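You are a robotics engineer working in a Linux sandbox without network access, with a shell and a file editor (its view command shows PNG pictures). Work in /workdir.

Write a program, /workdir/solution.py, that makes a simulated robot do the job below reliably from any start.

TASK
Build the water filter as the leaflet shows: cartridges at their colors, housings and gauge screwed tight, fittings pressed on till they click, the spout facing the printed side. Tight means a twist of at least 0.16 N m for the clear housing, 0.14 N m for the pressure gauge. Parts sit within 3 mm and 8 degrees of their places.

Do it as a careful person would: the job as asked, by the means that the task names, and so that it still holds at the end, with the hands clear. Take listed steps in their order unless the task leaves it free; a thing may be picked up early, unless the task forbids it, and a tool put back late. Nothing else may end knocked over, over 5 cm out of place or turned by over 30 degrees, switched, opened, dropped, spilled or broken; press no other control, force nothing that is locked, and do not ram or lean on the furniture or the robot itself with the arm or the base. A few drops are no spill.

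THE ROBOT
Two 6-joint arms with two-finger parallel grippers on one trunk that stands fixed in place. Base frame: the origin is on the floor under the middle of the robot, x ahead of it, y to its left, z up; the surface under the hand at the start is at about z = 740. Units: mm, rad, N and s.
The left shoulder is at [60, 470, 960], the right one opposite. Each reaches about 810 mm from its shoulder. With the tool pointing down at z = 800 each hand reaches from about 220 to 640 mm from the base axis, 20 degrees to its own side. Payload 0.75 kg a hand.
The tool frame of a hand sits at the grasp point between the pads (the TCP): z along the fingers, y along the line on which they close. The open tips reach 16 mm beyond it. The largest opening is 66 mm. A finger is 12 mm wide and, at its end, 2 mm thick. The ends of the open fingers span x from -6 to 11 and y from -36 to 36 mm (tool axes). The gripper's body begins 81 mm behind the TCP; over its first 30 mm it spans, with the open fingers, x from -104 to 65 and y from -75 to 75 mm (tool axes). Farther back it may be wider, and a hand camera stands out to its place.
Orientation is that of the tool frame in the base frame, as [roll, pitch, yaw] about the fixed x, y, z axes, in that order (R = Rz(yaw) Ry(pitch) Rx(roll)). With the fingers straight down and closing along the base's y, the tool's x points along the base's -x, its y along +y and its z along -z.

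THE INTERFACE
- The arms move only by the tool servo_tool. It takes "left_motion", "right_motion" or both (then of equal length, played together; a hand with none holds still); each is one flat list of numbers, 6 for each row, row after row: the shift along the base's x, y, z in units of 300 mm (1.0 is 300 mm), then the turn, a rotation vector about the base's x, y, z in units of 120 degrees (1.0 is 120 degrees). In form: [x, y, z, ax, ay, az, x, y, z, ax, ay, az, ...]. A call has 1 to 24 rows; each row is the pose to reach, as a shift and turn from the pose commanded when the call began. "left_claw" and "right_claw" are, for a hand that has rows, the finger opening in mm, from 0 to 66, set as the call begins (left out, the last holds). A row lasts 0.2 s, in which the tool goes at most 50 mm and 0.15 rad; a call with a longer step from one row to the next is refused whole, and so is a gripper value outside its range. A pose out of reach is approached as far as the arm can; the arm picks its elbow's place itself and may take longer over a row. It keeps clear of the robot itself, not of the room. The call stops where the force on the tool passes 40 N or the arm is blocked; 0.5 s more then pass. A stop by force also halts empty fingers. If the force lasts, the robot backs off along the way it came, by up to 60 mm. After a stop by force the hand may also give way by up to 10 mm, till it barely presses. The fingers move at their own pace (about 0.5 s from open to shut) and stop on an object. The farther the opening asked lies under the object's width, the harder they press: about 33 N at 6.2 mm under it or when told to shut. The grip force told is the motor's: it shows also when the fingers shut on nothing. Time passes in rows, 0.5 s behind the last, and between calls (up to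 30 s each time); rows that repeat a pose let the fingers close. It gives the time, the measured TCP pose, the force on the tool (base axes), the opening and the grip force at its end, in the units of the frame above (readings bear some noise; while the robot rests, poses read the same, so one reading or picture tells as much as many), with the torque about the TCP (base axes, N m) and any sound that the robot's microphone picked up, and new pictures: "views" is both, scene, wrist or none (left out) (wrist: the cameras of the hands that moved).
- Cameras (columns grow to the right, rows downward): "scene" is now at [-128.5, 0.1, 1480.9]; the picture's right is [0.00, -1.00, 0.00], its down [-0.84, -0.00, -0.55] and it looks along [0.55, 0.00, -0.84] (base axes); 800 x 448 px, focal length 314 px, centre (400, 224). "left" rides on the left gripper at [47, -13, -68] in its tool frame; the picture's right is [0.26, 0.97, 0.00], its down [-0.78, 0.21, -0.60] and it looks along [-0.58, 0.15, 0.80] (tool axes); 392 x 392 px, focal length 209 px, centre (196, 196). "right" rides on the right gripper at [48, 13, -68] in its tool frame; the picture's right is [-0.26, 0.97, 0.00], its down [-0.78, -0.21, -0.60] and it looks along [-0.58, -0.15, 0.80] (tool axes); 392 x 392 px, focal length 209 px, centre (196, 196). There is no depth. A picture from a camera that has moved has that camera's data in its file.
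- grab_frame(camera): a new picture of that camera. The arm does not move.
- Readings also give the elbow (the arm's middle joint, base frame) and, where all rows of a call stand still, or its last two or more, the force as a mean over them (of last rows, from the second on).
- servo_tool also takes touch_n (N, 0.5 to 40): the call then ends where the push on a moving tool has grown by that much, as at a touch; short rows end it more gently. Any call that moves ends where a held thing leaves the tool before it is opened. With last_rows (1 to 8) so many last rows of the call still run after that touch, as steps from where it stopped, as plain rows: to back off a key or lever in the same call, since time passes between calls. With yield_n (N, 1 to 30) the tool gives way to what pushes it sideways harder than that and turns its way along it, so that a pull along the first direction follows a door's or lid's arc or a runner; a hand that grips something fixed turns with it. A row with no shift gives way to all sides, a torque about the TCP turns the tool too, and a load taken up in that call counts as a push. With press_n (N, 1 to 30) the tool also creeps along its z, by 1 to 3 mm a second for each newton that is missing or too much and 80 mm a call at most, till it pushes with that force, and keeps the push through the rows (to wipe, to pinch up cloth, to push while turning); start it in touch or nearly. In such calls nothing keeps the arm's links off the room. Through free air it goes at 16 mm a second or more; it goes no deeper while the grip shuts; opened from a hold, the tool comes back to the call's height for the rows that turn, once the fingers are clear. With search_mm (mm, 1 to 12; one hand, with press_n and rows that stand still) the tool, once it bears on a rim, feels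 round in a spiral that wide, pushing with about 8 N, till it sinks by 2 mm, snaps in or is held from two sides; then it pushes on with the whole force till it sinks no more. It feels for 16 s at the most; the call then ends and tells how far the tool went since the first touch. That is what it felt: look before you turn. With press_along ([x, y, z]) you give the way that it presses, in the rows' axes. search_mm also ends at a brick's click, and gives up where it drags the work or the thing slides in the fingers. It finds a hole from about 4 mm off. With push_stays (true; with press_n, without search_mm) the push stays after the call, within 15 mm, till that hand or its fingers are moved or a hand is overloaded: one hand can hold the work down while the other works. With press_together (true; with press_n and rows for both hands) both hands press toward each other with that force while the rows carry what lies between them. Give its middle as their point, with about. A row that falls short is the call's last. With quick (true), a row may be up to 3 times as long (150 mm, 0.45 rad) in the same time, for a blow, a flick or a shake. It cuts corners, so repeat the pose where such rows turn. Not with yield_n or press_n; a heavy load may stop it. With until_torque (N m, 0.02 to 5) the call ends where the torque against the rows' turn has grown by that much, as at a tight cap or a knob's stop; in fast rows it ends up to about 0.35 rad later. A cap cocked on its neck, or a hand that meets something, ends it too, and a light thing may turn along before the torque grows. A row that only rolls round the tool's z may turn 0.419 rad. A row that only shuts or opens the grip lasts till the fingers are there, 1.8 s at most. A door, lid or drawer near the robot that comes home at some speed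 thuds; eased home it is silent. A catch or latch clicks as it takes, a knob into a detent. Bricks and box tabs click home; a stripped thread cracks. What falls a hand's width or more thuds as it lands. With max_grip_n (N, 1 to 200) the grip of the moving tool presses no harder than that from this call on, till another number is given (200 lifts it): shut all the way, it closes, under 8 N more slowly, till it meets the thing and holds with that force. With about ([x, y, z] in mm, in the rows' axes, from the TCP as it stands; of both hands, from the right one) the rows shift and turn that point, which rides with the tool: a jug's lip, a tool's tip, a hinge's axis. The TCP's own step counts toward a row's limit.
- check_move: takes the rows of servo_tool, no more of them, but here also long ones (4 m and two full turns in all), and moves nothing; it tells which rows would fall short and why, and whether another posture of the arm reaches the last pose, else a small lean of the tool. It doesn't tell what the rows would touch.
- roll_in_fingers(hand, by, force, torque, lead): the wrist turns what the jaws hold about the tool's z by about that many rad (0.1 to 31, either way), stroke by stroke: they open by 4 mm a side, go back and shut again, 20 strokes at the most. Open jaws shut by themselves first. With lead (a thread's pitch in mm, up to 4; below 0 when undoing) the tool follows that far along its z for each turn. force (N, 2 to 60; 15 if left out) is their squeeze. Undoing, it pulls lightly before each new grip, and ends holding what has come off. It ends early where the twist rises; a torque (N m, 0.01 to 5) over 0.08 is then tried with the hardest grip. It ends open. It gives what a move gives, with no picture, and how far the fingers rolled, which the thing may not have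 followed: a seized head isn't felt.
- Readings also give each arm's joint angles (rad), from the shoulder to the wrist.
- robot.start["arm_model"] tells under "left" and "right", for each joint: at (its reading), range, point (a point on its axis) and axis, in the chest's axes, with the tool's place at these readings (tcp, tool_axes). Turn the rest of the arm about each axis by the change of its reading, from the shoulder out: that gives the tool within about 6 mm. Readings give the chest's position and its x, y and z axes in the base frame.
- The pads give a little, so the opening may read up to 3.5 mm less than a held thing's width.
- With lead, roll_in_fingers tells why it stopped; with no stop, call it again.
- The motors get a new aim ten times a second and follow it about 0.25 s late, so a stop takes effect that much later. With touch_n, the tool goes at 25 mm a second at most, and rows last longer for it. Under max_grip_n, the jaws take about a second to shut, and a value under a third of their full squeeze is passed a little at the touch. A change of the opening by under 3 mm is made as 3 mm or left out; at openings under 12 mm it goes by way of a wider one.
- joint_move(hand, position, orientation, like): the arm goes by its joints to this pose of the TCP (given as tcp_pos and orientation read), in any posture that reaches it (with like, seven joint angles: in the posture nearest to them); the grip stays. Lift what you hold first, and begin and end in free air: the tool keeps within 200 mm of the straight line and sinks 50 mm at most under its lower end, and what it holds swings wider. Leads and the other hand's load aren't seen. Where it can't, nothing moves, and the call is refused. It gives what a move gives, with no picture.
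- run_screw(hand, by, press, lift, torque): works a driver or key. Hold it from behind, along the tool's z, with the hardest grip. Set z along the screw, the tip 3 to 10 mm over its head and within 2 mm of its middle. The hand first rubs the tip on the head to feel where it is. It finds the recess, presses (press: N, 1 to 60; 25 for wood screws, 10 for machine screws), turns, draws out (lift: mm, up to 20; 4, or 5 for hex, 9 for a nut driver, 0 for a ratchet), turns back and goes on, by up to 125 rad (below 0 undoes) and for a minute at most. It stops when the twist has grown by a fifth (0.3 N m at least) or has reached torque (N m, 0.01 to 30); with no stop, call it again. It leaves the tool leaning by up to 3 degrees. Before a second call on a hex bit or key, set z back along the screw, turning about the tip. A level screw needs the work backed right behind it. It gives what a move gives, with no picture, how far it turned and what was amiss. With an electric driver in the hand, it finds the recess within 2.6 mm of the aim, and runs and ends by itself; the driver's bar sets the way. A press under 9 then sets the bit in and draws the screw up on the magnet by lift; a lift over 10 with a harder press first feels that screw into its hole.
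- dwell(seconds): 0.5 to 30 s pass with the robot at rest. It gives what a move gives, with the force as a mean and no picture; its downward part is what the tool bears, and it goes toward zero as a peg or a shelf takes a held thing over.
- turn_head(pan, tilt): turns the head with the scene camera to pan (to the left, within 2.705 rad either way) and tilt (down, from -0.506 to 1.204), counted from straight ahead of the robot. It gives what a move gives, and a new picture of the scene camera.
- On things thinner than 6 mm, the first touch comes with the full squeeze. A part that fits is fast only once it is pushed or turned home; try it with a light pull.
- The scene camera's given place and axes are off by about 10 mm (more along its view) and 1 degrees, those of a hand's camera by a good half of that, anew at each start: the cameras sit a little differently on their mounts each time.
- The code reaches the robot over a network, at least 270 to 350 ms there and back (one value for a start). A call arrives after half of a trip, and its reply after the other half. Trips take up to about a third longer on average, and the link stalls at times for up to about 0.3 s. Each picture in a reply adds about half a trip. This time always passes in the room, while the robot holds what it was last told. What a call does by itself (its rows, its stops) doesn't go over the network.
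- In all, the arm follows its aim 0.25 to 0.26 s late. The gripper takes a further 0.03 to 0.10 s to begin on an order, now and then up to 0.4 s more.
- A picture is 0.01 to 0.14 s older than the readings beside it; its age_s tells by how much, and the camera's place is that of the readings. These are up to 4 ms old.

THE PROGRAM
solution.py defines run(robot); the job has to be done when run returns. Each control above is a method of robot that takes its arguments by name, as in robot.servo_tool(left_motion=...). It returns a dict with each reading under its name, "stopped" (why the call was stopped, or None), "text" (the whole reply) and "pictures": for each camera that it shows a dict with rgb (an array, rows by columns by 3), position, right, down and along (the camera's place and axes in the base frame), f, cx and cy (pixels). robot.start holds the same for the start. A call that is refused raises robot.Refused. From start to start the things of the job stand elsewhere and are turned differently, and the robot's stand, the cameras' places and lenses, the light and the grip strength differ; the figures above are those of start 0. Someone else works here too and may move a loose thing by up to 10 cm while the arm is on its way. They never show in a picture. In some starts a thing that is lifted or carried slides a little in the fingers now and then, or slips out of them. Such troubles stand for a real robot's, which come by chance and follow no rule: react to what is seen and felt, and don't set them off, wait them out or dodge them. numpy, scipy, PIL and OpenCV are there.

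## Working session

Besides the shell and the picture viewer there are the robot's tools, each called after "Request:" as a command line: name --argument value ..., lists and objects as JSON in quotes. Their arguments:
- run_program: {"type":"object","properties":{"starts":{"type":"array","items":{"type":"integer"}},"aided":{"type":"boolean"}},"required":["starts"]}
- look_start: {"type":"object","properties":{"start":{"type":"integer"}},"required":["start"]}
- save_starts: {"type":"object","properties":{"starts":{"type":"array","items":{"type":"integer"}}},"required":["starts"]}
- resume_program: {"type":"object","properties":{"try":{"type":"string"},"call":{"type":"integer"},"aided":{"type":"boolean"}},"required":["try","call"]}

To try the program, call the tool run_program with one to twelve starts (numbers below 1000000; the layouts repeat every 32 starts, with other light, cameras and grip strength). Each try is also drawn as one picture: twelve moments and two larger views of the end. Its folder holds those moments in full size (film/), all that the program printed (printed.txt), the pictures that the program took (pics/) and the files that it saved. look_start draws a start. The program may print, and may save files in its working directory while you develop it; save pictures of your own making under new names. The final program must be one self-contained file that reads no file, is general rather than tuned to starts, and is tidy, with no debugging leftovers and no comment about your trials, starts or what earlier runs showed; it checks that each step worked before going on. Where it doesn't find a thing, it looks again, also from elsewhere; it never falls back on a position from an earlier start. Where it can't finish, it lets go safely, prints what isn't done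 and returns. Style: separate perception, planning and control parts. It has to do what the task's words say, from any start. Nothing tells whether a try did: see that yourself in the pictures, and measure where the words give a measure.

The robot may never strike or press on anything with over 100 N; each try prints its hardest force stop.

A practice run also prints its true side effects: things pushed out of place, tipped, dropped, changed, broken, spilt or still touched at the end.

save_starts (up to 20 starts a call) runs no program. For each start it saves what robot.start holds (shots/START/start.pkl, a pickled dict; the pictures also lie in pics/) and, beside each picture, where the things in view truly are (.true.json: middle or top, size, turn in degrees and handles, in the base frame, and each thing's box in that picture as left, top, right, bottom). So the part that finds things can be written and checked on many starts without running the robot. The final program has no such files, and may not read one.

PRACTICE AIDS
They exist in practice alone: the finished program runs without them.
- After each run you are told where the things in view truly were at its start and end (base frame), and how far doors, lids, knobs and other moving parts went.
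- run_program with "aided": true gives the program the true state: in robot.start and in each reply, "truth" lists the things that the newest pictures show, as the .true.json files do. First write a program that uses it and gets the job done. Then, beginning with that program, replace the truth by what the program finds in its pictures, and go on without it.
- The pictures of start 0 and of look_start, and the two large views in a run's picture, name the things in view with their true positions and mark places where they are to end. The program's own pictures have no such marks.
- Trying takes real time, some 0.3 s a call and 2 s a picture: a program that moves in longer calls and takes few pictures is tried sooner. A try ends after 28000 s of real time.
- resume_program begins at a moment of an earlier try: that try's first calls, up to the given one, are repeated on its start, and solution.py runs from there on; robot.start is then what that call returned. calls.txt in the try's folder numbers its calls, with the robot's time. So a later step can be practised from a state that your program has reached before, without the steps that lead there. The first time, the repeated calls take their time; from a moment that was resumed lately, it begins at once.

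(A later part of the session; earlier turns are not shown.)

```bash
cd /workdir; head -c 29000 src/50_job.py
```

```text
# ============================================================================================= job

PARKED = {hand: solve_arm(rot_z(side * 50 * DEG) @ pose(280, 0, 130) @ rot_y(np.pi)) for hand, side in zip(HANDS, (1, -1))}
SCREW_TORQUE = 0.36
# How deep a part has to be on before it is let go (mm), and how hard it is pushed to get there (N).
ENGAGEMENT = {SEAL: (1.5, 4), CAP: (2, 4), GAUGE: (4.5, 8), HOUSING: (98, 6), **{kind: (10, 6) for kind in CARTRIDGES}}
SCREW_GRIPS = {GAUGE: (PLATE_TOP + 37, 52.0), HOUSING: (PLATE_TOP + 125, MAX_OPENING)}


@dataclass
class Load:
    """A part in a hand, with its pose in the tool frame."""
    arm: Arm
    thing: Thing
    grasp: Grasp
    held: np.ndarray

    @property
    def pose(self):
        return self.arm.tool @ self.held

    @property
    def mouth(self):
        return self.held[:3, 3]

    def tool_for(self, part_pose):
        return part_pose @ inverse(self.held)

    def is_held(self):
        return -0.25 * self.grasp.width - 2 < self.arm.width - self.grasp.width < 4 and self.arm.width > 2.5


class Job:
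    """Surveys the table, brings the base within reach and works through the leaflet, checking each step."""

    def __init__(self, robot):
        self.link = Link(robot)
        self.world = World(robot.start)
        self.planner = Planner(self.world)
        self.arms = {hand: Arm(self.link, hand, self.world.calibration) for hand in HANDS}
        self.places = leaflet_steps()

    def run(self):
        if self.persist(self.survey, 3):
            self.persist(self.position_base, 5)
            for place in self.places:
                self.link.clicked = False
                if not self.persist(lambda: self.advance(place), 10) and place.part is None:
                    break
        self.recover()
        left = [str(place) for place in self.places if not place.done]
        print('Not done, or not surely: ' + ', '.join(left) if left else 'The filter is built.')

    def persist(self, step, mishaps):
        """Repeats a step until it tells that its aim is reached; False if that fails too often."""
        self.planner.restlessness = 0.0
        for _ in range(mishaps + 14):
            try:
                if step():
                    return True
            except Mishap as mishap:
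                print('Mishap:', mishap)
                self.planner.restlessness += 0.5
                self.recover()
                mishaps -= 1
                if not mishaps:
                    break
        return False

    def recover(self):
        """Lets go, draws both hands back and parks them."""
        for arm in self.arms.values():
            try:
                if not self.is_parked(arm):
                    arm.relax()
                    arm.open(min(arm.width + 12, MAX_OPENING))
                    arm.line(backed(arm.tool, 30))
            except Mishap as mishap:
                print('Could not draw back:', mishap)
            try:
                self.park(arm)
            except Mishap as mishap:
                print('Could not park:', mishap)

    # ---- getting about and looking

    def travel(self, arm, goal, opening=None, load=None):
        """Moves over everything to a posture, empty (setting the opening) or with a load."""
        if load is None:
            way = self.planner.route(arm.hand, arm.q, goal, self.planner.relief(), max(opening or 0, arm.width))
        else:
            way = self.planner.route(arm.hand, arm.q, goal, self.planner.relief(load.thing), arm.width,
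                                     carry(load.held, load.thing.kind.skin))
        if way is None:
            raise Mishap('there is no free way')
        arm.follow(way, claw=opening)

    @staticmethod
    def is_parked(arm):
        return np.abs(arm.q - PARKED[arm.hand]).max() < 0.1

    def park(self, arm):
        if not self.is_parked(arm):
            self.travel(arm, PARKED[arm.hand])
            arm.resync()

    def use(self, hand):
        """The arm of this hand, once the other is out of its way."""
        self.park(self.arms[HANDS[hand == HANDS[0]]])
        return self.arms[hand]

    def look(self, arm):
        return self.world.view(arm.photograph(), arm.hand)

    def look_from(self, hand, q):
        self.travel(self.use(hand), q, MAX_OPENING)
        return self.look(self.arms[hand])

    def look_at_base(self, arm):
        view = self.look(arm)
        if not self.world.find_base(view):
            raise Mishap('the base is not where it was')
        return view

    def overview(self):
        for arm in self.arms.values():
            self.park(arm)
        view = self.world.view(self.link.overview(), 'scene')
        self.world.find_base(view)
        self.world.review(view)

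    def survey(self):
        """Finds furniture, base and parts, and calibrates both arms by looking at the base."""
        world = self.world
        for arm in self.arms.values():
            self.park(arm)
        overview = self.link.overview()
        world.find_furniture(world.view(overview, 'scene'))
        if not world.find_base(world.view(overview, 'scene')):
            raise Mishap('the base is not in sight')
        world.review(world.view(overview, 'scene'))
        readings = {hand: [] for hand in HANDS}
        for hand in HANDS:
            for q in self.planner.calibration_postures(hand, self.planner.relief(), 6):
                self.travel(self.use(hand), q, MAX_OPENING)
                readings[hand].append(self.arms[hand].photograph())
        if min(world.calibrate(overview, readings).values()) < 4:
            raise Mishap('too few good views of the base')
        for thing in world.loose():
            thing.pose = None
        world.find_furniture(world.view(overview, 'scene'))
        world.review(world.view(overview, 'scene'))
        for hand in HANDS:
            for reading in readings[hand]:
                world.inspect(world.view(reading, hand))
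        self.sweep(lambda: all(thing.pose is not None and thing.doubt < UNCONFIRMED for thing in world.parts))
        return True

    def sweep(self, enough):
        """Looks over the table with the hands' cameras until that is enough."""
        for side, (x, y) in product((1, -1), ((620, 380), (620, 110), (330, 110), (330, 380))):
            found = None if enough() else self.planner.overlook(np.array([x, side * y, TABLE_Z]))
            if found is not None:
                view = self.look_from(*found)
                self.world.inspect(view)
                self.world.discover(view, (x, side * y), 260)
                self.world.inspect(view)

    # ---- picking and putting

    def plan(self, things, place, clearing):
        """The part that is easiest to move, and its move."""
        postures = {hand: arm.q for hand, arm in self.arms.items()}
        moves = [(thing, self.planner.transfer(thing, place, postures, clearing)) for thing in things]
        return min([item for item in moves if item[1] is not None], key=lambda item: item[1].cost, default=(None, None))

    def scout(self, thing, move):
        """Looks at a part from nearby."""
        world = self.world
        lookout = move and self.planner.lookout(move.hand, thing.pose @ move.turn @ move.grasp.tool, thing)
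        found = self.planner.overlook(thing.pose[:3, 3], (230, 330)) if lookout is None else (move.hand, lookout)
        if found is None:
            return
        view = self.look_from(*found)
        if not (world.refine(view, thing, thing.doubt) or world.refine(view, thing, 60)):
            if thing.doubt >= UNCONFIRMED:
                world.refuted.append((thing.kind, thing.spot[:2, 3]))
            thing.pose = None
            raise Mishap(f'the {thing.kind.name} is not where it was')
        world.inspect(view)

    def close_on(self, arm, T, grasp):
        """Goes in from hovering and grips."""
        arm.settle(raised(backed(T, HOVER), 4), PAD, 1.0, 4)
        arm.line(raised(T, 4), 6)
        if arm.glide(T, PAD) > 2.5:
            raise Mishap('the fingers met something')
        arm.settle(T, PAD, 0.9, 3)
        arm.grip(grasp.force)

    def pick(self, thing, move):
        arm, grasp, before = self.use(move.hand), move.grasp, thing.pose
        self.travel(arm, arm.posture(raised(backed(before @ move.turn @ grasp.tool, HOVER), 4)), grasp.opening)
        if not self.world.refine(self.look(arm), thing, 5) or (np.abs(between(before, thing.pose)) > np.repeat((12, 0.25), 3)).any():
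            thing.doubt = UNCONFIRMED
            raise Mishap(f'the {thing.kind.name} is not where it was')
        T = thing.pose @ move.turn @ grasp.tool
        self.close_on(arm, T, grasp)
        off = between(arm.tool @ pose(*PAD), T @ pose(*PAD)) * (1, 0, 1, 0, 1, not thing.kind.round)
        load = Load(arm, thing, grasp, pose(*PAD) @ twist(off) @ pose(*-PAD) @ inverse(grasp.tool))
        if not load.is_held():
            thing.doubt = UNCONFIRMED
            raise Mishap(f'the fingers missed the {thing.kind.name}')
        return load

    def check_load(self, load, view):
        """Makes sure that the part is still held, and measures how it sits in the fingers if the view shows that."""
        if not load.is_held():
            raise Mishap(f'the {load.thing.kind.name} slipped away')
        load.thing.pose = load.pose
        fit = self.world.measure_held(view, load.thing, load.arm.tool @ pose(*PAD))
        if fit is not None:
            load.thing.pose, load.held = fit.pose, inverse(load.arm.tool) @ fit.pose

    def put_down(self, load, target, rest):
        arm, thing = load.arm, load.thing
        self.travel(arm, arm.posture(raised(load.tool_for(target), 20)), load=load)
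        self.check_load(load, self.look(arm))
        T = load.tool_for(target)
        arm.line(raised(T, 6), 5)
        arm.settle(raised(T, 6), PAD, 1.2, 4)
        arm.glide(raised(T, -2), PAD, 2.5, 3)
        spot = load.pose @ inverse(thing.kind.rests[rest])
        thing.pose, thing.rest, thing.doubt = on_table(*spot[:2, 3], heading(spot)) @ thing.kind.rests[rest], rest, 5.0
        self.let_go(arm, load.grasp.opening)

    @staticmethod
    def let_go(arm, opening):
        arm.relax()
        arm.open(opening)
        arm.line(backed(arm.tool, HOVER), 8)

    def shift(self, things, place, clearing=None, depth=2):
        """Moves one of the parts one step toward its place, or else something that keeps the hands from them."""
        thing, move = self.plan(things, place, clearing)
        thing = thing or max(things, key=lambda thing: thing.doubt)
        if move is not None or thing.doubt >= UNCONFIRMED:
            self.scout(thing, move)
            thing, move = self.plan([thing], place, clearing)
        if move is None:
            for thing in things if depth else []:
                obstacle, base = self.planner.obstacle(thing), clearing.base if clearing else self.world.base.pose
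                if obstacle is not None:
                    area = [(drum(170, 0, 1, 'mask'), thing.spot)] + (clearing.pieces if clearing else built(base, self.places))
                    return self.shift([obstacle], self.place_of(obstacle), Clearing(area, base), depth - 1)
            raise Mishap(f'no hand can take the {place.kind.name}')
        load = self.pick(thing, move)
        try:
            if move.rest is None:
                self.insert(load, place, inverse(self.world.base.pose @ place.mount(place.release)) @ move.target)
            else:
                self.put_down(load, move.target, move.rest)
        except Mishap:
            if thing.mount is None:
                self.get_rid_of(load)
            raise

    def get_rid_of(self, load):
        """After a mishap, puts down what the hand still holds; a part that is not put down has to be looked for."""
        arm, thing = load.arm, load.thing
        for _ in range(3):
            refuge = load.is_held() and self.planner.refuge(arm.hand, arm.q, thing, load.held, load.grasp.opening)
            try:
                if refuge:
                    return self.put_down(load, *refuge)
            except Mishap as mishap:
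                print('Mishap:', mishap)
                self.planner.restlessness += 0.5
        thing.pose = None

    # ---- the base

    def position_base(self):
        """Drags the base to where the hands can work on it and makes room around it; tells whether all stands well."""
        self.overview()
        drags = ((way, blockers, self.planner.base_grasp(way, blockers)) for way, blockers in self.planner.base_drags(self.places))
        way, blockers, hold = next((drag for drag in drags if drag[2] is not None), ([self.world.base.pose], [], None))
        blockers += self.planner.hemmed_in(way[-1], self.places)
        if blockers:
            area = [(BASE.solids[0], T) for T in way] + built(way[-1], self.places)
            self.shift(blockers[:1], self.place_of(blockers[0]), Clearing(area, way[-1]))
        elif hold is not None:
            self.drag(way, *hold)
        return hold is None and not blockers

    def place_of(self, thing):
        return next(place for place in self.places if place.kind is thing.kind and place.part is None)

    def drag(self, way, hand, grasp):
        world, arm = self.world, self.use(hand)
        self.travel(arm, arm.posture(raised(backed(world.base.pose @ grasp.tool, HOVER), 4)), MAX_OPENING)
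        self.look_at_base(arm)
        if length(between(way[0], world.base.pose)[:2]) > 10:
            raise Mishap('the base is not where it was')
        self.close_on(arm, world.base.pose @ grasp.tool, grasp)
        held = inverse(arm.tool) @ world.base.pose
        if abs(arm.width - grasp.width) > 5:
            raise Mishap('the fingers missed the base')
        try:
            arm.haul([blend(A, B, share) @ inverse(held) for A, B in zip(way, way[1:]) for share in (0.5, 1)])
        finally:
            world.move_base(8, 5, arm.tool @ held)
        self.let_go(arm, MAX_OPENING)

    # ---- building

    def advance(self, place):
        """Does the next thing that the place needs; tells whether it is done."""
        place.fixed |= place.fixing == 'press' and self.link.clicked
        if place.part is None:
            self.fetch(place)
        elif not place.seen:
            self.verify(place)
        elif place.fixing == 'press':
            self.press_with_fingertips(place)
        else:
            self.screw(place)
        return place.done

    def fetch(self, place):
        """Moves a part toward its place; one that is caught askew comes first."""
        world = self.world
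        self.overview()
        self.sweep(lambda: world.loose(place.kind))
        things = world.loose(place.kind)
        if not things:
            world.refuted.clear()
            raise Mishap(f'no {place.kind.name} is in sight')
        self.shift([thing for thing in things if thing.rest is None] or things, place)

    def opening_of(self, place, view=None):
        """The pose of a part that just meets its place; a cartridge that it goes over is measured first."""
        T = self.world.base.pose @ place.mount(place.entry)
        if place.kind in (CAP, HOUSING):
            under = next(other.part for other in self.places if other.xy == place.xy and other.kind in CARTRIDGES)
            if view is not None and place.kind is CAP:
                self.world.measure(view, under, spread((0.3, 0.3, 0.3), (1, 1, 0.01)))
            T[:2, 3] = carry(under.pose, (0, 0, under.kind.height))[:2]
        return T

    def insert(self, load, place, turn):
        """Brings the part onto its port or post, presses a fitting on, and lets go."""
        arm = load.arm
        self.travel(arm, arm.posture(raised(load.tool_for(self.opening_of(place) @ turn), 15)), load=load)
        for offset in ((0, 0), (0, 0), (0, 0), (1.5, 0), (-1.5, 0), (0, 1.5), (0, -1.5)):
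            T = pose(*offset) @ load.tool_for(self.opening_of(place, self.look_with(load)) @ turn)
            if length(arm.error(T, load.mouth)[:2]) > 12:
                self.travel(arm, arm.posture(raised(T, 15)), load=load)
            elif self.engage(load, place, turn, T):
                break
        else:
            raise Mishap(f'the {place} does not go on')
        place.part, load.thing.mount = load.thing, place.seat
        self.world.move_base(0, 0)
        if place.fixing == 'press':
            self.press(arm, load.mouth, 30, 32)
        self.let_go(arm, load.grasp.opening)

    def engage(self, load, place, turn, T):
        """Lowers the part, which meets its place with the tool at T. If it does not go on, lifts it and gives False."""
        arm, (depth, push) = load.arm, ENGAGEMENT.get(place.kind, (6, 9))
        arm.line(raised(T, 12), 5)
        arm.settle(raised(T, 12), load.mouth, 1.5, 3)
        if arm.enter(T, load.mouth, 4, push) < 2:
            if place.release < place.entry - 4:
                T = load.tool_for(self.world.base.pose @ place.mount(place.release) @ turn)
                arm.glide(T, load.mouth, 5 if place.kind is HOUSING else 3, push)
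            if self.link.clicked:
                return True
            self.look_with(load)
            if load.pose[2, 3] < TABLE_Z + place.entry - depth:
                return True
        arm.line(raised(arm.tool, max(0, place.entry + TABLE_Z + 15 - load.pose[2, 3])), 6)
        return False

    def look_with(self, load):
        """Measures the base, and the part in the hand."""
        load.thing.pose = load.pose
        view = self.look_at_base(load.arm)
        self.check_load(load, view)
        return view

    def views_of(self, point):
        """Pictures of a point of the base: from the hand that is at work there, then from elsewhere."""
        yield from [self.look(arm) for arm in self.arms.values() if not self.is_parked(arm)]
        for glance in self.planner.glances(point):
            yield self.look_from(*glance)

    def verify(self, place):
        """Makes sure by sight that the part sits on its place. If it is seen askew or elsewhere, it is loose again."""
        world, thing, views = self.world, place.part, []
        for view in filter(world.find_base, self.views_of(carry(world.base.pose @ place.seat, (0, 0, thing.kind.height / 2)))):
            place.seen = world.sits(view, place)
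            if place.seen:
                return
            views.append(view)
        if views and not place.fixed:
            fit = max((world.caught(view, place) for view in views), key=lambda fit: fit.share)
            thing.pose = thing.mount = None
            if fit.share > thing.kind.least_share + 0.2:
                thing.pose, thing.rest, thing.doubt = fit.pose, None, 3.0
            else:
                self.overview()
                self.sweep(lambda: thing.pose is not None and thing.doubt < UNCONFIRMED)
            if thing.pose is not None and thing.doubt < UNCONFIRMED:
                place.part = None
        if place.part is not None:
            thing.pose, thing.mount = world.base.pose @ place.seat, place.seat
        raise Mishap(f'the {place} does not sit well')

    def press(self, arm, point, most, most_read=np.inf):
        """Pushes down ever harder until it clicks, or the hand slides. A leaning hand pushes a little along itself."""
        q, start = arm.q, arm.tool
        for force in np.arange(6, most + 1, 3):
            if self.link.clicked or length(arm.error(start, point)[:3]) > 8 or length(arm.read('ft_force')) > most_read:
                break
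            arm.send([arm.strain(q, force * np.r_[0.4 * start[:2, 2], -1], point)] * 2)

    def press_with_fingertips(self, place):
        thing, (tools, opening) = place.part, pushes_of(place.kind)
        found = self.planner.best_pose(thing.pose @ tools, opening, self.planner.relief(thing), lean_weight=3.0)
        if found is None:
            raise Mishap(f'no hand reaches the {place}')
        arm, relative = self.use(found[0]), inverse(self.world.base.pose) @ found[1]
        self.travel(arm, arm.posture(raised(backed(found[1], HOVER), 8)), opening)
        self.look_at_base(arm)
        T = self.world.base.pose @ relative
        arm.settle(raised(backed(T, HOVER), 8), FINGERTIP, 1.0, 4)
        arm.line(raised(T, 8), 6)
        place.seen = False
        arm.enter(T, FINGERTIP, 6, 4)
        arm.grip(200)
        self.press(arm, FINGERTIP, 39)
        arm.relax()
        arm.open(opening)
        arm.line(raised(arm.tool, 4))
        arm.line(backed(arm.tool, HOVER), 8)
        if not self.link.clicked:
            raise Mishap(f'the {place} does not click')

    def screw(self, place):
        """Turns the part on, stroke by stroke, until it is tight."""
        world, thing = self.world, place.part
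        height, opening = SCREW_GRIPS[thing.kind]
        found = self.planner.screwing(carry(world.base.pose, (*place.xy, height)), opening, self.planner.relief(thing))
        if found is None:
            raise Mishap(f'no hand can turn the {place}')
        arm, first, last = self.use(found[0]), *found[1:]

        def stance(z, roll):
            return np.r_[arm.posture(pose(*carry(world.base.pose, (*place.xy, z))) @ rot_y(np.pi))[:5], roll]

        def bear_down(force):
            arm.send([arm.strain(stance(arm.tool[2, 3] - TABLE_Z, arm.q[5]), (0, 0, -force), TCP)])

        self.travel(arm, stance(height + HOVER, first), opening)
        self.look_at_base(arm)
        T = world.calibration.tool(arm.hand, stance(height, first))
        arm.settle(raised(T, HOVER), TCP, 1.0, 4)
        place.seen = False
        arm.line(T, 6)
        for _ in range(int(5.5 * 2 * np.pi / (last - first)) + 2):
            arm.settle(T, TCP)
            arm.grip(20)
            if abs(arm.width - 2 * thing.kind.radius) > 5:
                raise Mishap(f'the fingers missed the {place}')
            while arm.q[5] < last - 0.1:
                bear_down(3)
                if not arm.roll(min(60 * DEG, last - arm.q[5]), 0.15, until_torque=0.15):
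                    bear_down(8)
                    place.fixed = self.tighten(arm)
                    if place.fixed:
                        arm.open(opening)
                        arm.line(raised(T @ rot_z(arm.q[5] - first), HOVER), 8)
                        return
            arm.relax()
            arm.open(opening)
            arm.roll(first - arm.command[5], 0.39)
        raise Mishap(f'the {place} does not get tight')

    @staticmethod
    def tighten(arm):
        """Raises the twist well over what counts as tight; False if the part just turns on."""
        start = arm.q[5]
        arm.grip(200)
        while arm.twisting() < SCREW_TORQUE and arm.q[5] < min(start + 20 * DEG, JOINT_HIGH[5] - 4 * DEG):
            arm.roll((SCREW_TORQUE - arm.twisting()) / STIFFNESS[5] + 0.4 * DEG, 0.02)
        return arm.twisting() > 0.75 * SCREW_TORQUE


def run(robot):
    Job(robot).run()
```

```bash
cd /workdir; tail -c +29001 src/50_job.py
```

```text
(no output)
```

```bash
cd /workdir; cat src/30_space.py; cat src/12_parts.py
```

```text
# ======================================================================================== planning

HOVER = 40.0
BODY_POINTS = surface_points(HAND_BODY, 20)
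APPROACH_POINTS = surface_points(HAND_BODY + [solid.moved(pose(z=-HOVER)) for solid in HAND_BODY], 22)
ROBOT_BULK = [(box((-300, 190), (-700, 700), (765, 838), 'mask'), np.eye(4))] + [
    (drum(105, -130, 60, 'mask'), SHOULDER[hand]) for hand in HANDS]


@cache
def finger_points(opening):
    tips, roots = finger_solids(opening)[:2], finger_solids(opening)[2:]
    return np.vstack([tips[0].vertices[:4], tips[1].vertices[:4], surface_points(tips, 8), surface_points(roots, 16)])


class Relief:
    """Height map of everything that the hands must keep off."""
    CELL, CORNER, SHAPE = 2.0, np.array([-100.0, -950.0]), (650, 950)

    def __init__(self, pieces):
        self.heights = np.zeros(self.SHAPE, np.float32)
        self._grown = {}
        for solid, T in [*pieces, *ROBOT_BULK]:
            cells = self.cells(carry(T, solid.vertices))
            low = cells.min(0)
            inside = np.zeros(cells.max(0) - low + 1, np.uint8)
            cv2.fillConvexPoly(inside, cv2.convexHull((cells - low)[:, ::-1].astype(np.int32)), 1)
            cells = np.argwhere(inside) + low
            planes = solid.planes @ inverse(T)
            roofs = planes[planes[:, 2] > 0.25]
            tops = (-(roofs[:, 3] + (cells * self.CELL + self.CORNER) @ roofs[:, :2].T) / roofs[:, 2]).min(1)
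            np.maximum.at(self.heights, tuple(cells.T), tops)

    def cells(self, points):
        return np.rint((points[..., :2] - self.CORNER) / self.CELL).astype(np.int32).clip(0, np.subtract(self.SHAPE, 1))

    def grown(self, margin):
        if margin not in self._grown:
            disc = cv2.getStructuringElement(cv2.MORPH_ELLIPSE, (2 * int(margin / self.CELL) + 1,) * 2)
            self._grown[margin] = cv2.dilate(self.heights, disc) + min(margin, 25)
        return self._grown[margin]

    def clear(self, points, margin, floor=0.0):
        """Whether all points (last but one axis) keep the margin from things, and `floor` from the table."""
        cells = self.cells(points)
        return (points[..., 2] > np.maximum(self.grown(margin)[cells[..., 0], cells[..., 1]], TABLE_Z + floor)).all(-1)

    def room(self, T, opening):
        """For each tool pose: 0 if the hand would touch on its way in, 1 if it just fits, up to 3 if it has plenty of room."""
        grades = np.zeros(len(T), int)
        for first in range(0, len(T), 500):
            batch = T[first:first + 500].astype(np.float32)
            fingers, body = carry(batch, finger_points(round(opening))), carry(batch, APPROACH_POINTS)
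            fits = self.clear(fingers, 2.5, 1.2) & self.clear(body, 8, 6)
            grades[first:first + 500] = fits * (1 + self.clear(fingers, 8) * 1 + self.clear(body, 22, 14))
        return grades


def posture_cost(q):
    """How poorly the arm works in these postures; infinite beyond its limits and near its singular ones."""
    shoulder, elbow, wrist = q[..., 1], q[..., 2], q[..., 4]
    usable = ((q > JOINT_LOW + 0.1) & (q < JOINT_HIGH - (0.1, 0.025, 0.35, 0.1, 0.1, 0.1))).all(-1) & (elbow > 0.48) & (wrist > 0.33)
    cost = (3 * (0.95 - elbow).clip(0) ** 2 + 2 * (0.7 - wrist).clip(0) ** 2 + (wrist - 1.7).clip(0)
            + 15 * (shoulder - 1.1).clip(0) + 0.2 * q[..., 3] ** 2 + 0.02 * q[..., 5] ** 2)
    return np.where(usable, cost, np.inf)


def lean(T):
    """The angle between the fingers and straight down."""
    return np.arccos((-T[..., 2, 2]).clip(-1, 1))


@dataclass(eq=False)
class Grasp:
    """A way to hold a part: the tool's pose in the part's frame, and whether it serves to put the part in place."""
    tool: np.ndarray
    width: float
    opening: float
    force: float
    final: bool


def spares_hand(kind, tool):
    """Whether the part stays clear of the hand's body when the tool is at this pose in the part's frame."""
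    points = np.c_[carry(inverse(tool), kind.skin), np.ones(len(kind.skin))]
    return all((points @ solid.planes.T).max(1).min() > 5 for solid in HAND_BODY)


def pinches(kind, site, width, tilts, final=(-20, 45), floor=None, force=200.0, spare=8.0):
    """Grasps that close along the y axis of `site` and tilt about it. `floor` is a surface under the fingertips."""
    grasps = []
    for tilt in tilts:
        reach = 5.4 * np.cos(tilt * DEG) + 4.9 * abs(np.sin(tilt * DEG))
        rise = 0 if floor is None else max(0, floor + 1.8 + reach - site[2, 3])
        tool = site @ pose(z=rise) @ rot_y(np.pi - tilt * DEG) @ pose(*-PAD)
        if spares_hand(kind, tool):
            grasps.append(Grasp(tool, width, min(width + 2 * spare, MAX_OPENING), force,
                                final is not None and final[0] <= tilt <= final[1]))
    return grasps


@cache
def grasps_of(kind):
    upright, any_tilt, sides = (-50, -45, -40, -35, *range(-30, 61, 10)), range(-150, 151, 10), (0, np.pi)
    if kind is SEAL:
        return pinches(kind, pose(z=5), 30, upright, floor=0, force=5)
    if kind is CAP:
        return pinches(kind, pose(z=13), 22, upright, floor=9)
    if kind is HOUSING:
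        return (pinches(kind, pose(z=119), 57.6, any_tilt, (-5, 25))
                + [grasp for z in (92, 62, 32, 9) for grasp in pinches(kind, pose(z=z), 56.5, any_tilt, None)])
    if kind is BASE:
        return [grasp for post in POSTS for turn in np.arange(0, 360, 15) * DEG
                for grasp in pinches(kind, pose(*post, 35) @ rot_z(turn), 46, range(0, 51, 10), floor=PLATE_TOP + 1.5)]
    if kind is ELBOW:
        return [grasp for side in sides for grasp in
                pinches(kind, pose(z=20.7) @ rot_z(side), 21.2, upright)
                + pinches(kind, pose(z=14.8) @ rot_z(side + 9 * DEG) @ rot_x(np.pi / 2), 29.7, range(0, 360, 15), None)
                + pinches(kind, pose(z=14.8) @ rot_z(side - 9 * DEG) @ rot_x(np.pi / 2), 29.7, range(0, 360, 15), None)
                + [grasp for roll in (-9 * DEG, 9 * DEG) for grasp in
                   pinches(kind, rot_z(roll) @ pose(8.6, 0, 20.7) @ rot_z(side + np.pi / 2), 38.4, any_tilt, None)]]
    if kind is SPOUT:
        tilts = [sign * tilt for sign in (-1, 1) for tilt in (45, 50, 55, 70, 85, 100, 115)]
        return [grasp for turn in range(0, 360, 15) for grasp in
                pinches(kind, pose(z=16) @ rot_z(turn * DEG), 34, tilts if turn % 180 in (75, 90, 105) else (45, 50), (40, 55), spare=11)]
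    height = {GAUGE: 26, RED_CAP: 12, KNOB: 14}.get(kind, 72)
    grasps = pinches(kind, pose(z=height), 2 * kind.radius, upright if len(kind.rests) == 1 else sorted({*upright, *any_tilt}))
    return grasps + (pinches(kind, pose(z=8), 17, range(120, 241, 10), None) if kind is GAUGE else [])


@cache
def pushes_of(kind):
    """Tool poses (part's frame) to push a fitting down with the fingertips, and the opening to come in with.

    On the spout's hub the fingers close round the tube, so that they can't slide off.
    """
    top, opening, ahead = (HUB_TOP + 4, 24.0, 4.0) if kind is SPOUT else (kind.height, 0.0, 0.0)
    tools = [pose(z=top) @ rot_z(turn * DEG) @ pose(ahead) @ rot_y(np.pi - tilt * DEG) @ pose(*-FINGERTIP) @ pose(4.9 * (tilt > 0))
             for turn in range(0, 360, 15) for tilt in (0, 10, 20, 30, 45, 50, 55)]
    return np.array([tool for tool in tools if spares_hand(kind, tool)]), opening


def ring_solids(outer, inner, bottom, top, material, pieces=12):
    arcs = (np.arange(pieces)[:, None] + np.linspace(0, 1, 4)) * 2 * np.pi / pieces
    return [Solid(np.array([(r * np.cos(a), r * np.sin(a), z) for z in (bottom, top)
                            for r, angles in ((outer, arc), (inner, arc[[0, -1]])) for a in angles]), material)
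            for arc in arcs]


HUB_TOP = 28.0


def spout_solids(hub, hub_ends, tube, material):
    arch = [(24 * (1 - np.cos(a)), 105.5 + 24 * np.sin(a)) for a in np.linspace(0, np.pi, 7)]
    line = [(0, hub_ends[1])] + arch + [(48, 96)]
    return [drum(hub, *hub_ends, material, 1)] + [rod(tube, a, b, material) for a, b in zip(line, line[1:])]


def lying(height, middle, pitch=0.0, roll=0.0):
    """A part on its side, its axis along x; the point at `middle` on its axis is `height` over the origin."""
    return pose(z=height) @ rot_y(np.pi / 2 + pitch) @ rot_z(np.pi / 2 + roll) @ pose(z=-middle)


@dataclass(eq=False)
class Kind:
    """A sort of thing. Its frame has z up and its origin under its axis, as it sits in the filter.

    `rests` are its poses on the table, upright first; if it `stands`, it is in the others only when it has toppled.
    """
    name: str
    solids: list
    rests: list = field(default_factory=lambda: [np.eye(4)])
    stands: bool = True
    round: bool = True
    least_share: float = 0.55
    gleam: list = None

    def look(self, rest):
        """The solids that show in a picture: of a mirror lying on the table only what reflects the room."""
        return self.gleam if self.gleam and rest else self.solids

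    def least_score(self, rest):
        """How well the colours match at the least where the thing really is; a standing mirror looks like the table."""
        return 0.1 if self.gleam and not rest else 0.27

    @cached_property
    def vertices(self):
        return np.vstack([solid.vertices for solid in self.solids])

    @cached_property
    def skin(self):
        return surface_points(self.solids, 10)

    @cached_property
    def height(self):
        return self.vertices[:, 2].max()

    @cached_property
    def radius(self):
        return length(self.vertices[:, :2]).max()

    def alike(self, T, count=24):
        """All poses that put this sort of thing into the same space as T does."""
        return T[..., None, :, :] @ rot_z(np.linspace(0, 2 * np.pi, count if self.round else 1, endpoint=False))

    def yaws(self, rest):
        """The turns on the table that look different."""
        if self.round and abs(rest[2, 2]) > 0.99:
            return np.zeros(1)
        extent = length(carry(rest, self.vertices)[:, :2]).max()
        return np.linspace(0, 2 * np.pi, 4 * int(2 + extent / 9), endpoint=False)


def cartridge(colour):
    return Kind(colour + ' cartridge', [drum(19.8, 0, 90, colour, 1), drum(7, 90, 90.05, 'mask', sharp=False)],
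                [np.eye(4), lying(19.8, 45)])


BASE = Kind('filter base', base_solids(), round=False)
SEAL = Kind('rubber seal', ring_solids(14.9, 6.9, 0, 9, 'black'))
CAP = Kind('blue cap', [drum(23.5, 0, 9, 'blue', 1), drum(11, 9, 17, 'blue')])
CARTRIDGES = [cartridge(colour) for colour in ('white', 'black', 'orange')]
RED_CAP = Kind('red port cap', [drum(10, 0, 19, 'red', 1.5)])
KNOB = Kind('green flow knob', [drum(15.8, 0, 22, 'green', 1.5)])
GAUGE = Kind('pressure gauge', [drum(8.5, 0, 18.5, 'brass'), drum(20, 18.5, 32.4, 'black', 1), drum(18, 32.4, 32.5, 'white')],
             [np.eye(4), lying(20, 20), lying(17, 18.5, -32 * DEG), pose(z=32.5) @ rot_x(np.pi)])
ELBOW = Kind('inlet elbow', [drum(10.6, 0, 29.7, 'grey', 1), rod(7, (0, 20.7), (23.8, 20.7), 'grey', 1.1),
                             rod(5.5, (23.8, 20.7), (27.7, 20.7), 'blue')],
             [np.eye(4), lying(10.6, 15, roll=-9 * DEG), lying(10.6, 15, roll=189 * DEG)], stands=False, round=False)
HOUSING = Kind('clear housing', ring_solids(28.8, 26.4, 0, 17.8, 'white')
               + [drum(28, 17.8, 108, 'clear'), drum(28.8, 108, 130.8, 'white', 1.5)],
               [np.eye(4), lying(28.8, 65.4)], stands=False)
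SPOUT = Kind('spout', spout_solids(17, (0, HUB_TOP), 4.5, 'mirror'),
             [np.eye(4), lying(13, 62, 6.5 * DEG), lying(13, 62, 6.5 * DEG, np.pi)],
             stands=False, round=False, least_share=0.4, gleam=spout_solids(16, (2, 25), 3.5, 'gleam'))
LEAFLET = Kind('leaflet', [box((0, 3), (-210, 210), zs, material, material != 'mask').moved(rot_y(28 * DEG))
                           for zs, material in (((0, 110), 'white'), ((110, 302), 'mask'))]
               + [box((8, 150), (-210, 210), (0, 3), 'mask', False)], round=False)
TABLE = Kind('table', [box((-360, 360), (-650, 650), (-1, 0), 'wood')], round=False)
PLATFORM = box((-300, 183), (-700, 700), (765, 833), 'mask', False)
PARTS = [CARTRIDGES[2], CARTRIDGES[0], *[HOUSING] * 3, CARTRIDGES[1], *[CAP] * 3, GAUGE, KNOB, RED_CAP, SPOUT, ELBOW,
         *[SEAL] * 3]


@dataclass(eq=False)
class Thing:
    """One real thing and where it is believed to be.

    `rest` tells how it rests on the table (None if it is caught askew); `mount` is its pose on the base once it sits there.
    """
    kind: Kind
    pose: np.ndarray = None
    rest: int = 0
    doubt: float = 0.0
    mount: np.ndarray = None

    @property
    def spot(self):
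        """Its place on the table: the frame that its rest pose is given in."""
        return on_table(*self.pose[:2, 3]) if self.rest is None else self.pose @ inverse(self.kind.rests[self.rest])

    @property
    def pieces(self):
        return [(solid, self.pose) for solid in self.kind.solids]


@dataclass(eq=False)
class Place:
    """Where a part belongs on the base, and how it is fixed there.

    The heights are those of its lower end: where it meets the base, where it is let go, where it lodges by itself.
    """
    kind: Kind
    xy: tuple
    entry: float
    release: float
    lodge: float
    fixing: str = ''
    yaw: float = 0.0
    part: Thing = None
    fixed: bool = False
    seen: bool = False

    @property
    def done(self):
        return self.seen and (self.fixed or not self.fixing)

    @property
    def seat(self):
        return self.mount(PLATE_TOP if self.fixed else self.lodge)

    def mount(self, z):
        return pose(*self.xy, z) @ rot_z(self.yaw)

    def __str__(self):
        return self.kind.name + (f' of stage {POSTS.index(self.xy) + 1}' if self.xy in POSTS else '')


def leaflet_steps():
    """The places in the order of the leaflet."""
    return ([Place(ELBOW, PORTS[0], PORT_TOP, 27, 27, 'press', np.pi),
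             Place(RED_CAP, PORTS[2], PORT_TOP, 27, 27, 'press'),
             Place(KNOB, PORTS[3], PORT_TOP, 27, 27, 'press'),
             Place(GAUGE, PORTS[1], PORT_TOP, 32, 31, 'screw')]
            + [Place(SEAL, post, POST_TOP, 66, BOSS_TOP) for post in POSTS]
            + [Place(kind, post, POST_TOP, 51, 49) for post, kind in zip(POSTS, CARTRIDGES)]
            + [Place(CAP, post, 139, 135, 133.5) for post in POSTS]
            + [Place(HOUSING, post, 143, 37, 35.5, 'screw') for post in POSTS]
            + [Place(SPOUT, PORTS[4], PORT_TOP, 27, 27, 'press', -np.pi / 2)])
```

```bash
cd /workdir; cat src/32_planner.py
```

```text
MOST_WRIST_BEND = 2.12


@dataclass
class Move:
    """One pick and place. `turn` picks one of the part's poses that are alike; `rest` is None if it goes on the base."""
    hand: str
    grasp: Grasp
    turn: np.ndarray
    target: np.ndarray
    rest: int
    cost: float


@dataclass
class Clearing:
    """An area that a part is to be put out of, marked by pieces, and the pose that the base is going to have."""
    pieces: list
    base: np.ndarray


def built(base, places):
    """The pieces of a base at this pose that carries the parts of these places."""
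    return [(solid, base) for solid in BASE.solids] + [
        (solid, base @ place.mount(place.lodge)) for place in places for solid in place.kind.solids]


class Planner:
    """Chooses hands, grasps, resting spots and ways. `restlessness` blurs the costs, so that what failed is not repeated."""
    REGRASP_COST = 2.5

    def __init__(self, world):
        self.world, self.calibration = world, world.calibration
        self.dice, self.restlessness = np.random.default_rng(0), 0.0

    def relief(self, *without):
        return Relief(self.world.pieces(without))

    def pose_costs(self, hand, T, opening, relief, rise=25.0, lean_weight=1.0):
        """The cost of working with the tool at each pose, which is entered from `rise` above."""
        flat = T.reshape(-1, 4, 4)
        costs = np.where(lean(flat) < 95 * DEG, lean_weight * (lean(flat) / 0.8) ** 2 + (flat[:, 2, 1] / 0.4) ** 2, np.inf)
        for height, back in ((0, 0), (rise, 0), (4, HOVER)):
            alive = np.flatnonzero(np.isfinite(costs))
            costs[alive] += posture_cost(self.calibration.joints(hand, raised(backed(flat[alive], back), height))) / 3
        alive = np.flatnonzero(np.isfinite(costs))
        costs[alive] += np.array([np.inf, 1.2, 0.5, 0])[relief.room(flat[alive], opening)]
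        costs += self.restlessness * (self.dice.random() + self.dice.random(len(costs)))
        return costs.reshape(T.shape[:-2])

    def grasp_costs(self, kind, poses, relief, **options):
        """Costs for part poses of any shape, with two more axes: hand and grasp."""
        return np.stack([np.stack([self.pose_costs(hand, poses @ grasp.tool, grasp.opening, relief, **options)
                                   for grasp in grasps_of(kind)], -1) for hand in HANDS], -2)

    def free_spots(self, kind, rest, relief):
        """Spots on the table with room for a part, spread out and at all turns, and the cost of their crowding."""
        outline = carry(kind.rests[rest], kind.vertices).astype(np.float32)
        outline = outline[ConvexHull(outline[:, :2]).vertices]
        outline = np.linspace(outline, np.roll(outline, 1, 0), 4, endpoint=False).reshape(-1, 3)
        outline = outline[np.unique(np.round(outline[:, :2] / 15), axis=0, return_index=True)[1]]
        grid = np.array(list(product(np.arange(250, 680, 15.0), np.arange(-600, 601, 15.0))))
        gaps = cv2.distanceTransform((relief.heights == 0).astype(np.uint8), cv2.DIST_L2, 5) * relief.CELL
        spots, rooms = [], []
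        for yaw in np.linspace(0, 2 * np.pi, 18 if len(kind.yaws(kind.rests[rest])) > 1 else 1, endpoint=False):
            points = carry(on_table(*grid.T, yaw), np.vstack([outline, outline / 2]))
            room = gaps[tuple(np.moveaxis(relief.cells(points), -1, 0))].min(1) * self.world.lies_on_table(points, 30).all(1)
            while room.max() > 22:
                x, y = grid[room.argmax()]
                spots.append(on_table(x, y, yaw))
                rooms.append(room.max())
                room[length(grid - (x, y)) < 0.25 * abs(y) + 35] = 0
        return np.reshape(spots, (-1, 4, 4)), (1 - np.array(rooms) / 70).clip(0)

    def resting_costs(self, kind, rest, relief):
        """Poses to put a part down in (spot, alike) and the costs of holding it there."""
        spots, crowding = self.free_spots(kind, rest, relief)
        states = kind.alike(spots @ kind.rests[rest], 24 if rest == 0 else 4)
        wobble = 8.0 * (kind is SPOUT and rest == 0)
        return states, self.grasp_costs(kind, states, relief) + crowding.reshape(-1, 1, 1, 1) + wobble

    def transfer(self, thing, place, postures, clearing=None):
        """The first move of the cheapest way to get a part to its place, by way of the table where that is better.

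        With a clearing, that move has to end on the table, outside of it.
        """
        kind, grasps, around = thing.kind, grasps_of(thing.kind), self.relief(thing)
        turns = kind.alike(np.eye(4))
        picks = self.grasp_costs(kind, thing.pose @ turns, around)
        if np.isinf(picks).all():
            return None
        for h, hand in enumerate(HANDS):
            q = self.calibration.joints(hand, thing.pose @ turns[:, None] @ np.array([grasp.tool for grasp in grasps]))
            picks[:, h] += 0.05 * np.nan_to_num(np.abs(q - postures[hand])[..., 3:].sum(-1))
        seats = kind.alike((clearing.base if clearing else self.world.base.pose) @ place.mount(place.release))
        inserts = self.grasp_costs(kind, seats, Relief([]) if clearing else around, lean_weight=4.0,
                                   rise=place.entry - place.release + 20)
        inserts[..., [not grasp.final for grasp in grasps]] = np.inf
        onward, tables = inserts.min(0), []
        options = [] if clearing else [(onward, seats[inserts.argmin(0)], None)]
        relief = Relief(self.world.pieces([thing]) + clearing.pieces) if clearing else around
        for rest in range(len(kind.rests)):
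            if options and min((picks.min(0) + ends).min() for ends, _, _ in options) < (9 if rest else self.REGRASP_COST):
                break
            tables.append(self.resting_costs(kind, rest, relief))
            for table_rest, (states, costs) in [*enumerate(tables)] * 3:
                if len(states):
                    worth = (costs + onward).min((1, 2, 3), keepdims=True).clip(0, 30 if clearing else np.inf)
                    puts = (costs + worth + self.REGRASP_COST).reshape(-1, *onward.shape)
                    options.append((puts.min(0), states.reshape(-1, 4, 4)[puts.argmin(0)], table_rest))
                    onward = np.minimum(onward, puts.min(0))
        totals = picks.min(0) + np.reshape([ends for ends, _, _ in options], (-1, *onward.shape))
        for k, h, g in np.argwhere(np.isfinite(totals))[np.argsort(totals[np.isfinite(totals)])[:20]]:
            _, targets, rest = options[k]
            hand, tool, turn = HANDS[h], grasps[g].tool, turns[picks[:, h, g].argmin()]
            over = raised(targets[h, g], 20 if rest is not None else place.entry - place.release + 15)
            if self.route(hand, *self.calibration.joints(hand, np.array([thing.pose @ turn, over]) @ tool), around,
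                          grasps[g].width, carry(inverse(tool), kind.skin)) is not None:
                return Move(hand, grasps[g], turn, targets[h, g], rest, totals[k, h, g])
        return None

    def refuge(self, hand, start, thing, held, opening):
        """Where a hand can put down the part that it holds: its pose there and its rest; None if nowhere."""
        kind, relief, options = thing.kind, self.relief(thing), []
        for rest, resting in enumerate(kind.rests):
            spots, crowding = self.free_spots(kind, rest, relief)
            states = kind.alike(spots @ resting)
            costs = self.pose_costs(hand, states @ inverse(held), opening, relief) + crowding[:, None]
            options += [(costs[k], states[k], rest) for k in zip(*np.nonzero(np.isfinite(costs)))]
        for _, target, rest in sorted(options, key=lambda item: item[0])[:20]:
            goal = self.calibration.joints(hand, raised(target, 20) @ inverse(held))
            if self.route(hand, start, goal, relief, opening, carry(held, kind.skin)) is not None:
                return target, rest
        return None

    def can_take(self, thing, relief):
        return np.isfinite(self.grasp_costs(thing.kind, thing.kind.alike(thing.pose), relief)).any()

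    def hemmed_in(self, base, places):
        """The loose parts that the base, standing at this pose, would keep the hands from when their turn comes."""
        last = {place.kind: k for k, place in enumerate(places)}
        return [thing for thing in self.world.loose() if length(thing.pose[:2, 3] - base[:2, 3]) < 380
                and not self.can_take(thing, Relief(self.world.leaflet.pieces + built(base, places[:last[thing.kind]])))]

    def obstacle(self, thing):
        """A loose part whose removal would let a hand get at the thing, or help to; None if there is none."""
        near = sorted((other for other in self.world.loose() if other is not thing),
                      key=lambda other: length(other.pose[:2, 3] - thing.pose[:2, 3]))[:6]
        for count in range(1, len(near) + 1):
            if self.can_take(thing, self.relief(thing, *near[:count])):
                return near[count - 1]
        return None

    def best_pose(self, poses, opening, relief, hands=HANDS, **options):
        """The hand and the tool pose that suit best, or None."""
        costs = np.array([self.pose_costs(hand, poses, opening, relief, **options) for hand in hands])
        h, k = np.unravel_index(costs.argmin(), costs.shape)
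        return (hands[h], poses[k]) if np.isfinite(costs[h, k]) else None

    def screwing(self, head, opening, relief):
        """The hand, and the range of its last joint, to turn a part whose head is at this point (tool straight down)."""
        best = (0, None)
        for hand in HANDS:
            q = np.tile(self.calibration.joints(hand, pose(*head) @ rot_y(np.pi)), (31, 1))
            q[:, 5] = np.linspace(-150, 150, 31) * DEG
            if np.isfinite(posture_cost(q[15])):
                free = relief.room(self.calibration.tool(hand, q), opening) > 0
                edges = np.flatnonzero(np.diff(np.r_[0, free, 0])).reshape(-1, 2)
                for first, end in edges[np.diff(edges)[:, 0] > 6]:
                    best = max(best, (end - first + 10 / (1 + posture_cost(q[15])), (hand, q[first, 5], q[end - 1, 5])),
                               key=lambda item: item[0])
        return best[1]

    # ---- ways

    def lifted(self, hand, q, height, radius):
        """Postures from q straight up by `height`, drawn in where the arm would get too stretched, then to `radius`."""
        T, shoulder = self.calibration.tool(hand, q), self.calibration.shoulder(hand)[:3, 3]
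        wrist = T[:3, 3] - HAND_LENGTH * T[:3, 2] - shoulder
        rises = np.r_[np.arange(12, min(height, 40), 12), np.arange(45, height, 30), height]
        radii = np.minimum(length(wrist[:2]), np.sqrt(max(597, length(wrist)) ** 2 - (wrist[2] + rises) ** 2))
        rises, radii = np.r_[rises, height], np.r_[radii, min(radii[-1], radius)]
        shifts = np.outer(radii / length(wrist[:2]) - 1, wrist[:2])
        way = np.vstack([q, self.calibration.joints(hand, pose(*shifts.T, rises) @ T)])
        way[:, 4] = way[:, 4].clip(None, max(q[4], MOST_WRIST_BEND))
        return way

    def route(self, hand, start, goal, relief, opening, load=None):
        """Postures that lead from start to goal over all things; `load` are points of a held part (tool frame)."""
        points = np.vstack([finger_points(round(opening)), BODY_POINTS] + ([] if load is None else [load]))
        lowest = [carry(self.calibration.tool(hand, q), points)[:, 2].min() for q in (start, goal)]
        far = length(forward(start)[:2, 3] - forward(goal)[:2, 3]) > 150
        heights = np.roll(np.arange(30, 280, 30), -3 * far)
        for margin, radius, cruise in product((25, 12), (600, 430, 300), TABLE_Z + heights):
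            up, down = (self.lifted(hand, q, max(cruise - z, 0), radius) for q, z in zip((start, goal), lowest))
            across = np.linspace(up[-1], down[-1], 30)
            if not ((across > JOINT_LOW) & (across < JOINT_HIGH)).all() or np.vstack([up, down])[:, 4].min() < 0.25:
                continue
            ends = np.vstack([part for way in (up, down) for part in (np.linspace(way[-2], way[-1], 8), way[way[:, 4] == MOST_WRIST_BEND])])
            if (relief.clear(carry(self.calibration.tool(hand, across), points), margin, margin).all()
                    and relief.clear(carry(self.calibration.tool(hand, ends), points), margin / 2).all()):
                way = np.vstack([up, up[-1:], down[-1:], down[::-1]])
                return way[np.r_[True, length(np.diff(way, axis=0)) > 1e-4]][1:]
        return None

    def lookout(self, hand, work, thing):
        """A posture near the working pose from which the hand's camera sees the thing well, from above."""
        best, mount, relief = (-np.inf, None), self.calibration.mount(hand), self.relief()
        points = carry(thing.pose, thing.kind.skin)
        for swing, back, rise in product((0, 25, 50), (55, 90, 130), (0, 25, 50, 90)):
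            T = raised(backed(work @ rot_y(-swing * DEG), back), rise)
            q = self.calibration.joints(hand, T)
            seen, sight = carry(inverse(T @ mount), points), points.mean(0) - (T @ mount)[:3, 3]
            above = carry(T, finger_points(MAX_OPENING))[:, 2].min() > points[:, 2].max() + 12
            if above and np.isfinite(posture_cost(q)) and relief.room(T[None], MAX_OPENING)[0] > 1:
                score = (np.mean((np.abs(seen[:, :2]) < 0.85 * seen[:, 2:]).all(1)) - (back + rise + swing) / 600
                         + min(-sight[2] / length(sight), 0.85) + self.restlessness * self.dice.random() / 2)
                best = max(best, (score, q), key=lambda item: item[0])
        return best[1]

    def viewpoints(self, hand, point, relief, distances=(260, 420), count=1200):
        """Safe postures, high over the table, from which the hand's camera looks at a point."""
        dice, mount = np.random.default_rng(1), self.calibration.mount(hand)
        offset = point - SHOULDER[hand][:3, 3]
        T = (rot_z(np.arctan2(offset[1], offset[0]) + dice.uniform(-1, 1, count))
             @ rot_y(np.pi - dice.uniform(0, 0.9, count)) @ rot_z(dice.uniform(-2.8, 2.8, count)))
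        sight = carry(T @ mount, (0, 0.22, 1)) - (T @ mount)[:, :3, 3]
        T = pose(*(point - sight * dice.uniform(*distances, (count, 1)) - (T @ mount)[:, :3, 3]).T) @ T
        q = self.calibration.joints(hand, T)
        points = carry(T, np.vstack([finger_points(MAX_OPENING), BODY_POINTS])[::3])
        return q[(posture_cost(q) < 1.5) & (sight[:, 2] < -0.65) & relief.clear(points, 40, 165)]

    def overlook(self, point, distances=(260, 420)):
        """The hand and the posture that look down on a point most steeply, or None."""
        relief = self.relief()
        views = [(self.calibration.camera(hand, q)[2, 2] + length(SHOULDER[hand][:3, 3] - point) / 1000
                  + self.restlessness * self.dice.random() / 2, hand, q)
                 for hand in HANDS for q in self.viewpoints(hand, point, relief, distances)]
        return min(views, key=lambda item: item[0])[1:] if views else None

    def glances(self, point):
        """For each hand some posture from which it sees a point close by."""
        relief = self.relief()
        views = [(hand, self.viewpoints(hand, point, relief, (170, 260))) for hand in HANDS]
        return [(hand, self.dice.choice(postures)) for hand, postures in views if len(postures)]

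    def calibration_postures(self, hand, relief, count):
        """Views of the base that together tell most about the arm's errors."""
        candidates = self.viewpoints(hand, carry(self.calibration.base, (0, 0, PLATE_TOP)), relief)[:120]
        weights = [self.calibration.sensitivity(lambda: self.calibration.camera(hand, q)) / np.repeat((0.5, 0.003), 3)[:, None]
                   for q in candidates]
        covariance, chosen = np.diag(Calibration.PRIOR ** 2), []
        for _ in range(min(count, len(candidates))):
            k = np.argmax([np.linalg.det(np.eye(6) + A @ covariance @ A.T) for A in weights])
            A = weights[k]
            covariance = covariance - covariance @ A.T @ np.linalg.solve(np.eye(6) + A @ covariance @ A.T, A @ covariance)
            chosen.append(candidates[k])
        return sorted(chosen, key=lambda q: q[5])

    # ---- where the base should stand

    def base_costs(self, bases, places):
        """How hard the open steps would be with the base at each of these poses."""
        total = np.zeros(len(bases))
        for place in places:
            at = carry(bases, (*place.xy, 0))
            total += ((290 - at[:, 0]).clip(0) / 20) ** 2
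            total += ((110 - np.abs(carry(inverse(self.world.leaflet.pose), at)[:, 0])).clip(0) / 40) ** 2
            if place.kind is SPOUT:
                tools = [grasp.tool for grasp in grasps_of(SPOUT) if grasp.final and grasp.tool[1, 2] < -0.7]
                poses, relief = bases[:, None] @ place.mount(place.release) @ tools, Relief(self.world.leaflet.pieces)
                total += 2 * np.min([self.pose_costs(hand, poses, 56, relief, 40, 0) for hand in HANDS], (0, 2)).clip(0, 25)
                continue
            sources = [thing.pose[:2, 3] for thing in self.world.loose(place.kind)]
            upright = 520 if place.kind is HOUSING else 545
            limit = upright + {HOUSING: 42, GAUGE: 25}.get(place.kind, 130)
            costs = []
            for hand in HANDS:
                shoulder = SHOULDER[hand][:2, 3]
                reach = length(at[:, :2] - shoulder)
                relay = np.mean([np.clip((length(source - shoulder) - 580) / 60, 0, 2.5) for source in sources] or [0])
                costs.append(((reach - upright + 15).clip(0) / 60) ** 2 + relay * (1 if place.kind.stands else 0.4)
                             + (reach > limit) * (15 + (reach - limit) / 10))
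            total += np.min(costs, 0)
        corners = carry(bases, [(x, y, 0) for x in (-150, 150) for y in (-68, 68)])
        return np.where((self.world.lies_on_table(corners, 12) & (corners[..., 0] > 215)).all(1), total, 1e4)

    def base_drags(self, places):
        """Ways to drag the base to a better place: (poses on the way, parts that are in the way), best first."""
        base, shifts = self.calibration.base, np.arange(-260, 261, 20.0)
        steps = np.array(list(product(shifts, shifts, np.arange(-120, 121, 10) * DEG)))
        pivot = carry(base, (*POSTS[1], 0))

        def dragged(step):
            return pose(*pivot) @ pose(step[..., 0], step[..., 1]) @ rot_z(step[..., 2]) @ pose(*-pivot) @ base

        gains = min(self.base_costs(base[None], places)[0], 300) - self.base_costs(dragged(steps), places) - (
            3 + length(steps[:, :2]) / 100 + 1.5 * np.abs(steps[:, 2]))
        things = self.world.loose() + [self.world.leaflet]
        skins = [carry(thing.pose, thing.kind.skin) for thing in things]
        skins = [skin[skin[:, 2] < skin[:, 2].min() + 80][:, :3] for skin in skins]
        skins = [skin[np.unique(np.round(skin[:, :2] / 10), axis=0, return_index=True)[1]] for skin in skins]
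        firsts = np.cumsum([0] + [len(skin) for skin in skins[:-1]])
        points = np.vstack(skins)
        needed = np.minimum(base_gaps(base[None], points)[0] - 3, 18)
        ranked = []
        for k in np.argsort(-gains)[:2500]:
            if gains[k] <= max([0] + sorted(item[0] for item in ranked)[-40:-39]):
                break
            way = dragged(steps[k] * np.linspace(0, 1, 9)[:, None])
            hit = np.add.reduceat((base_gaps(way, points) < needed).any(0), firsts) > 0
            blockers = [thing for thing, flag in zip(things, hit) if flag]
            if not hit[-1] and gains[k] > 3 * len(blockers):
                ranked.append((gains[k] - 3 * len(blockers), way, blockers))
        return [item[1:] for item in sorted(ranked, key=lambda item: -item[0])[:40]]

    def base_grasp(self, way, without):
        """The hand and grasp to drag the base along these poses, or None."""
        grasps = grasps_of(BASE)
        tools = np.array([grasp.tool for grasp in grasps])
        here, around = self.relief(*without), self.relief(self.world.base, *without)
        costs = np.array([self.pose_costs(hand, way[0] @ tools, MAX_OPENING, here) for hand in HANDS])
        costs += np.abs(carry(tools, PAD)[:, 0]) / 40
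        for h, hand in enumerate(HANDS):
            alive = np.flatnonzero(np.isfinite(costs[h]))
            poses = way[::2, None] @ tools[alive]
            costs[h, alive] += self.pose_costs(hand, poses, MAX_OPENING, around).mean(0)
            costs[h, alive[(np.abs(np.diff(self.calibration.joints(hand, poses), axis=0)) > 1).any((0, 2))]] = np.inf
        h, g = np.unravel_index(costs.argmin(), costs.shape)
        return (HANDS[h], grasps[g]) if np.isfinite(costs[h, g]) else None


def base_gaps(bases, points):
    """Distances of points from the base plate, for each of its poses."""
    beyond = np.abs(carry(inverse(bases), points)[..., :2]) - (150, 68)
    return length(beyond.clip(0)) + beyond.max(-1).clip(None, 0)
```

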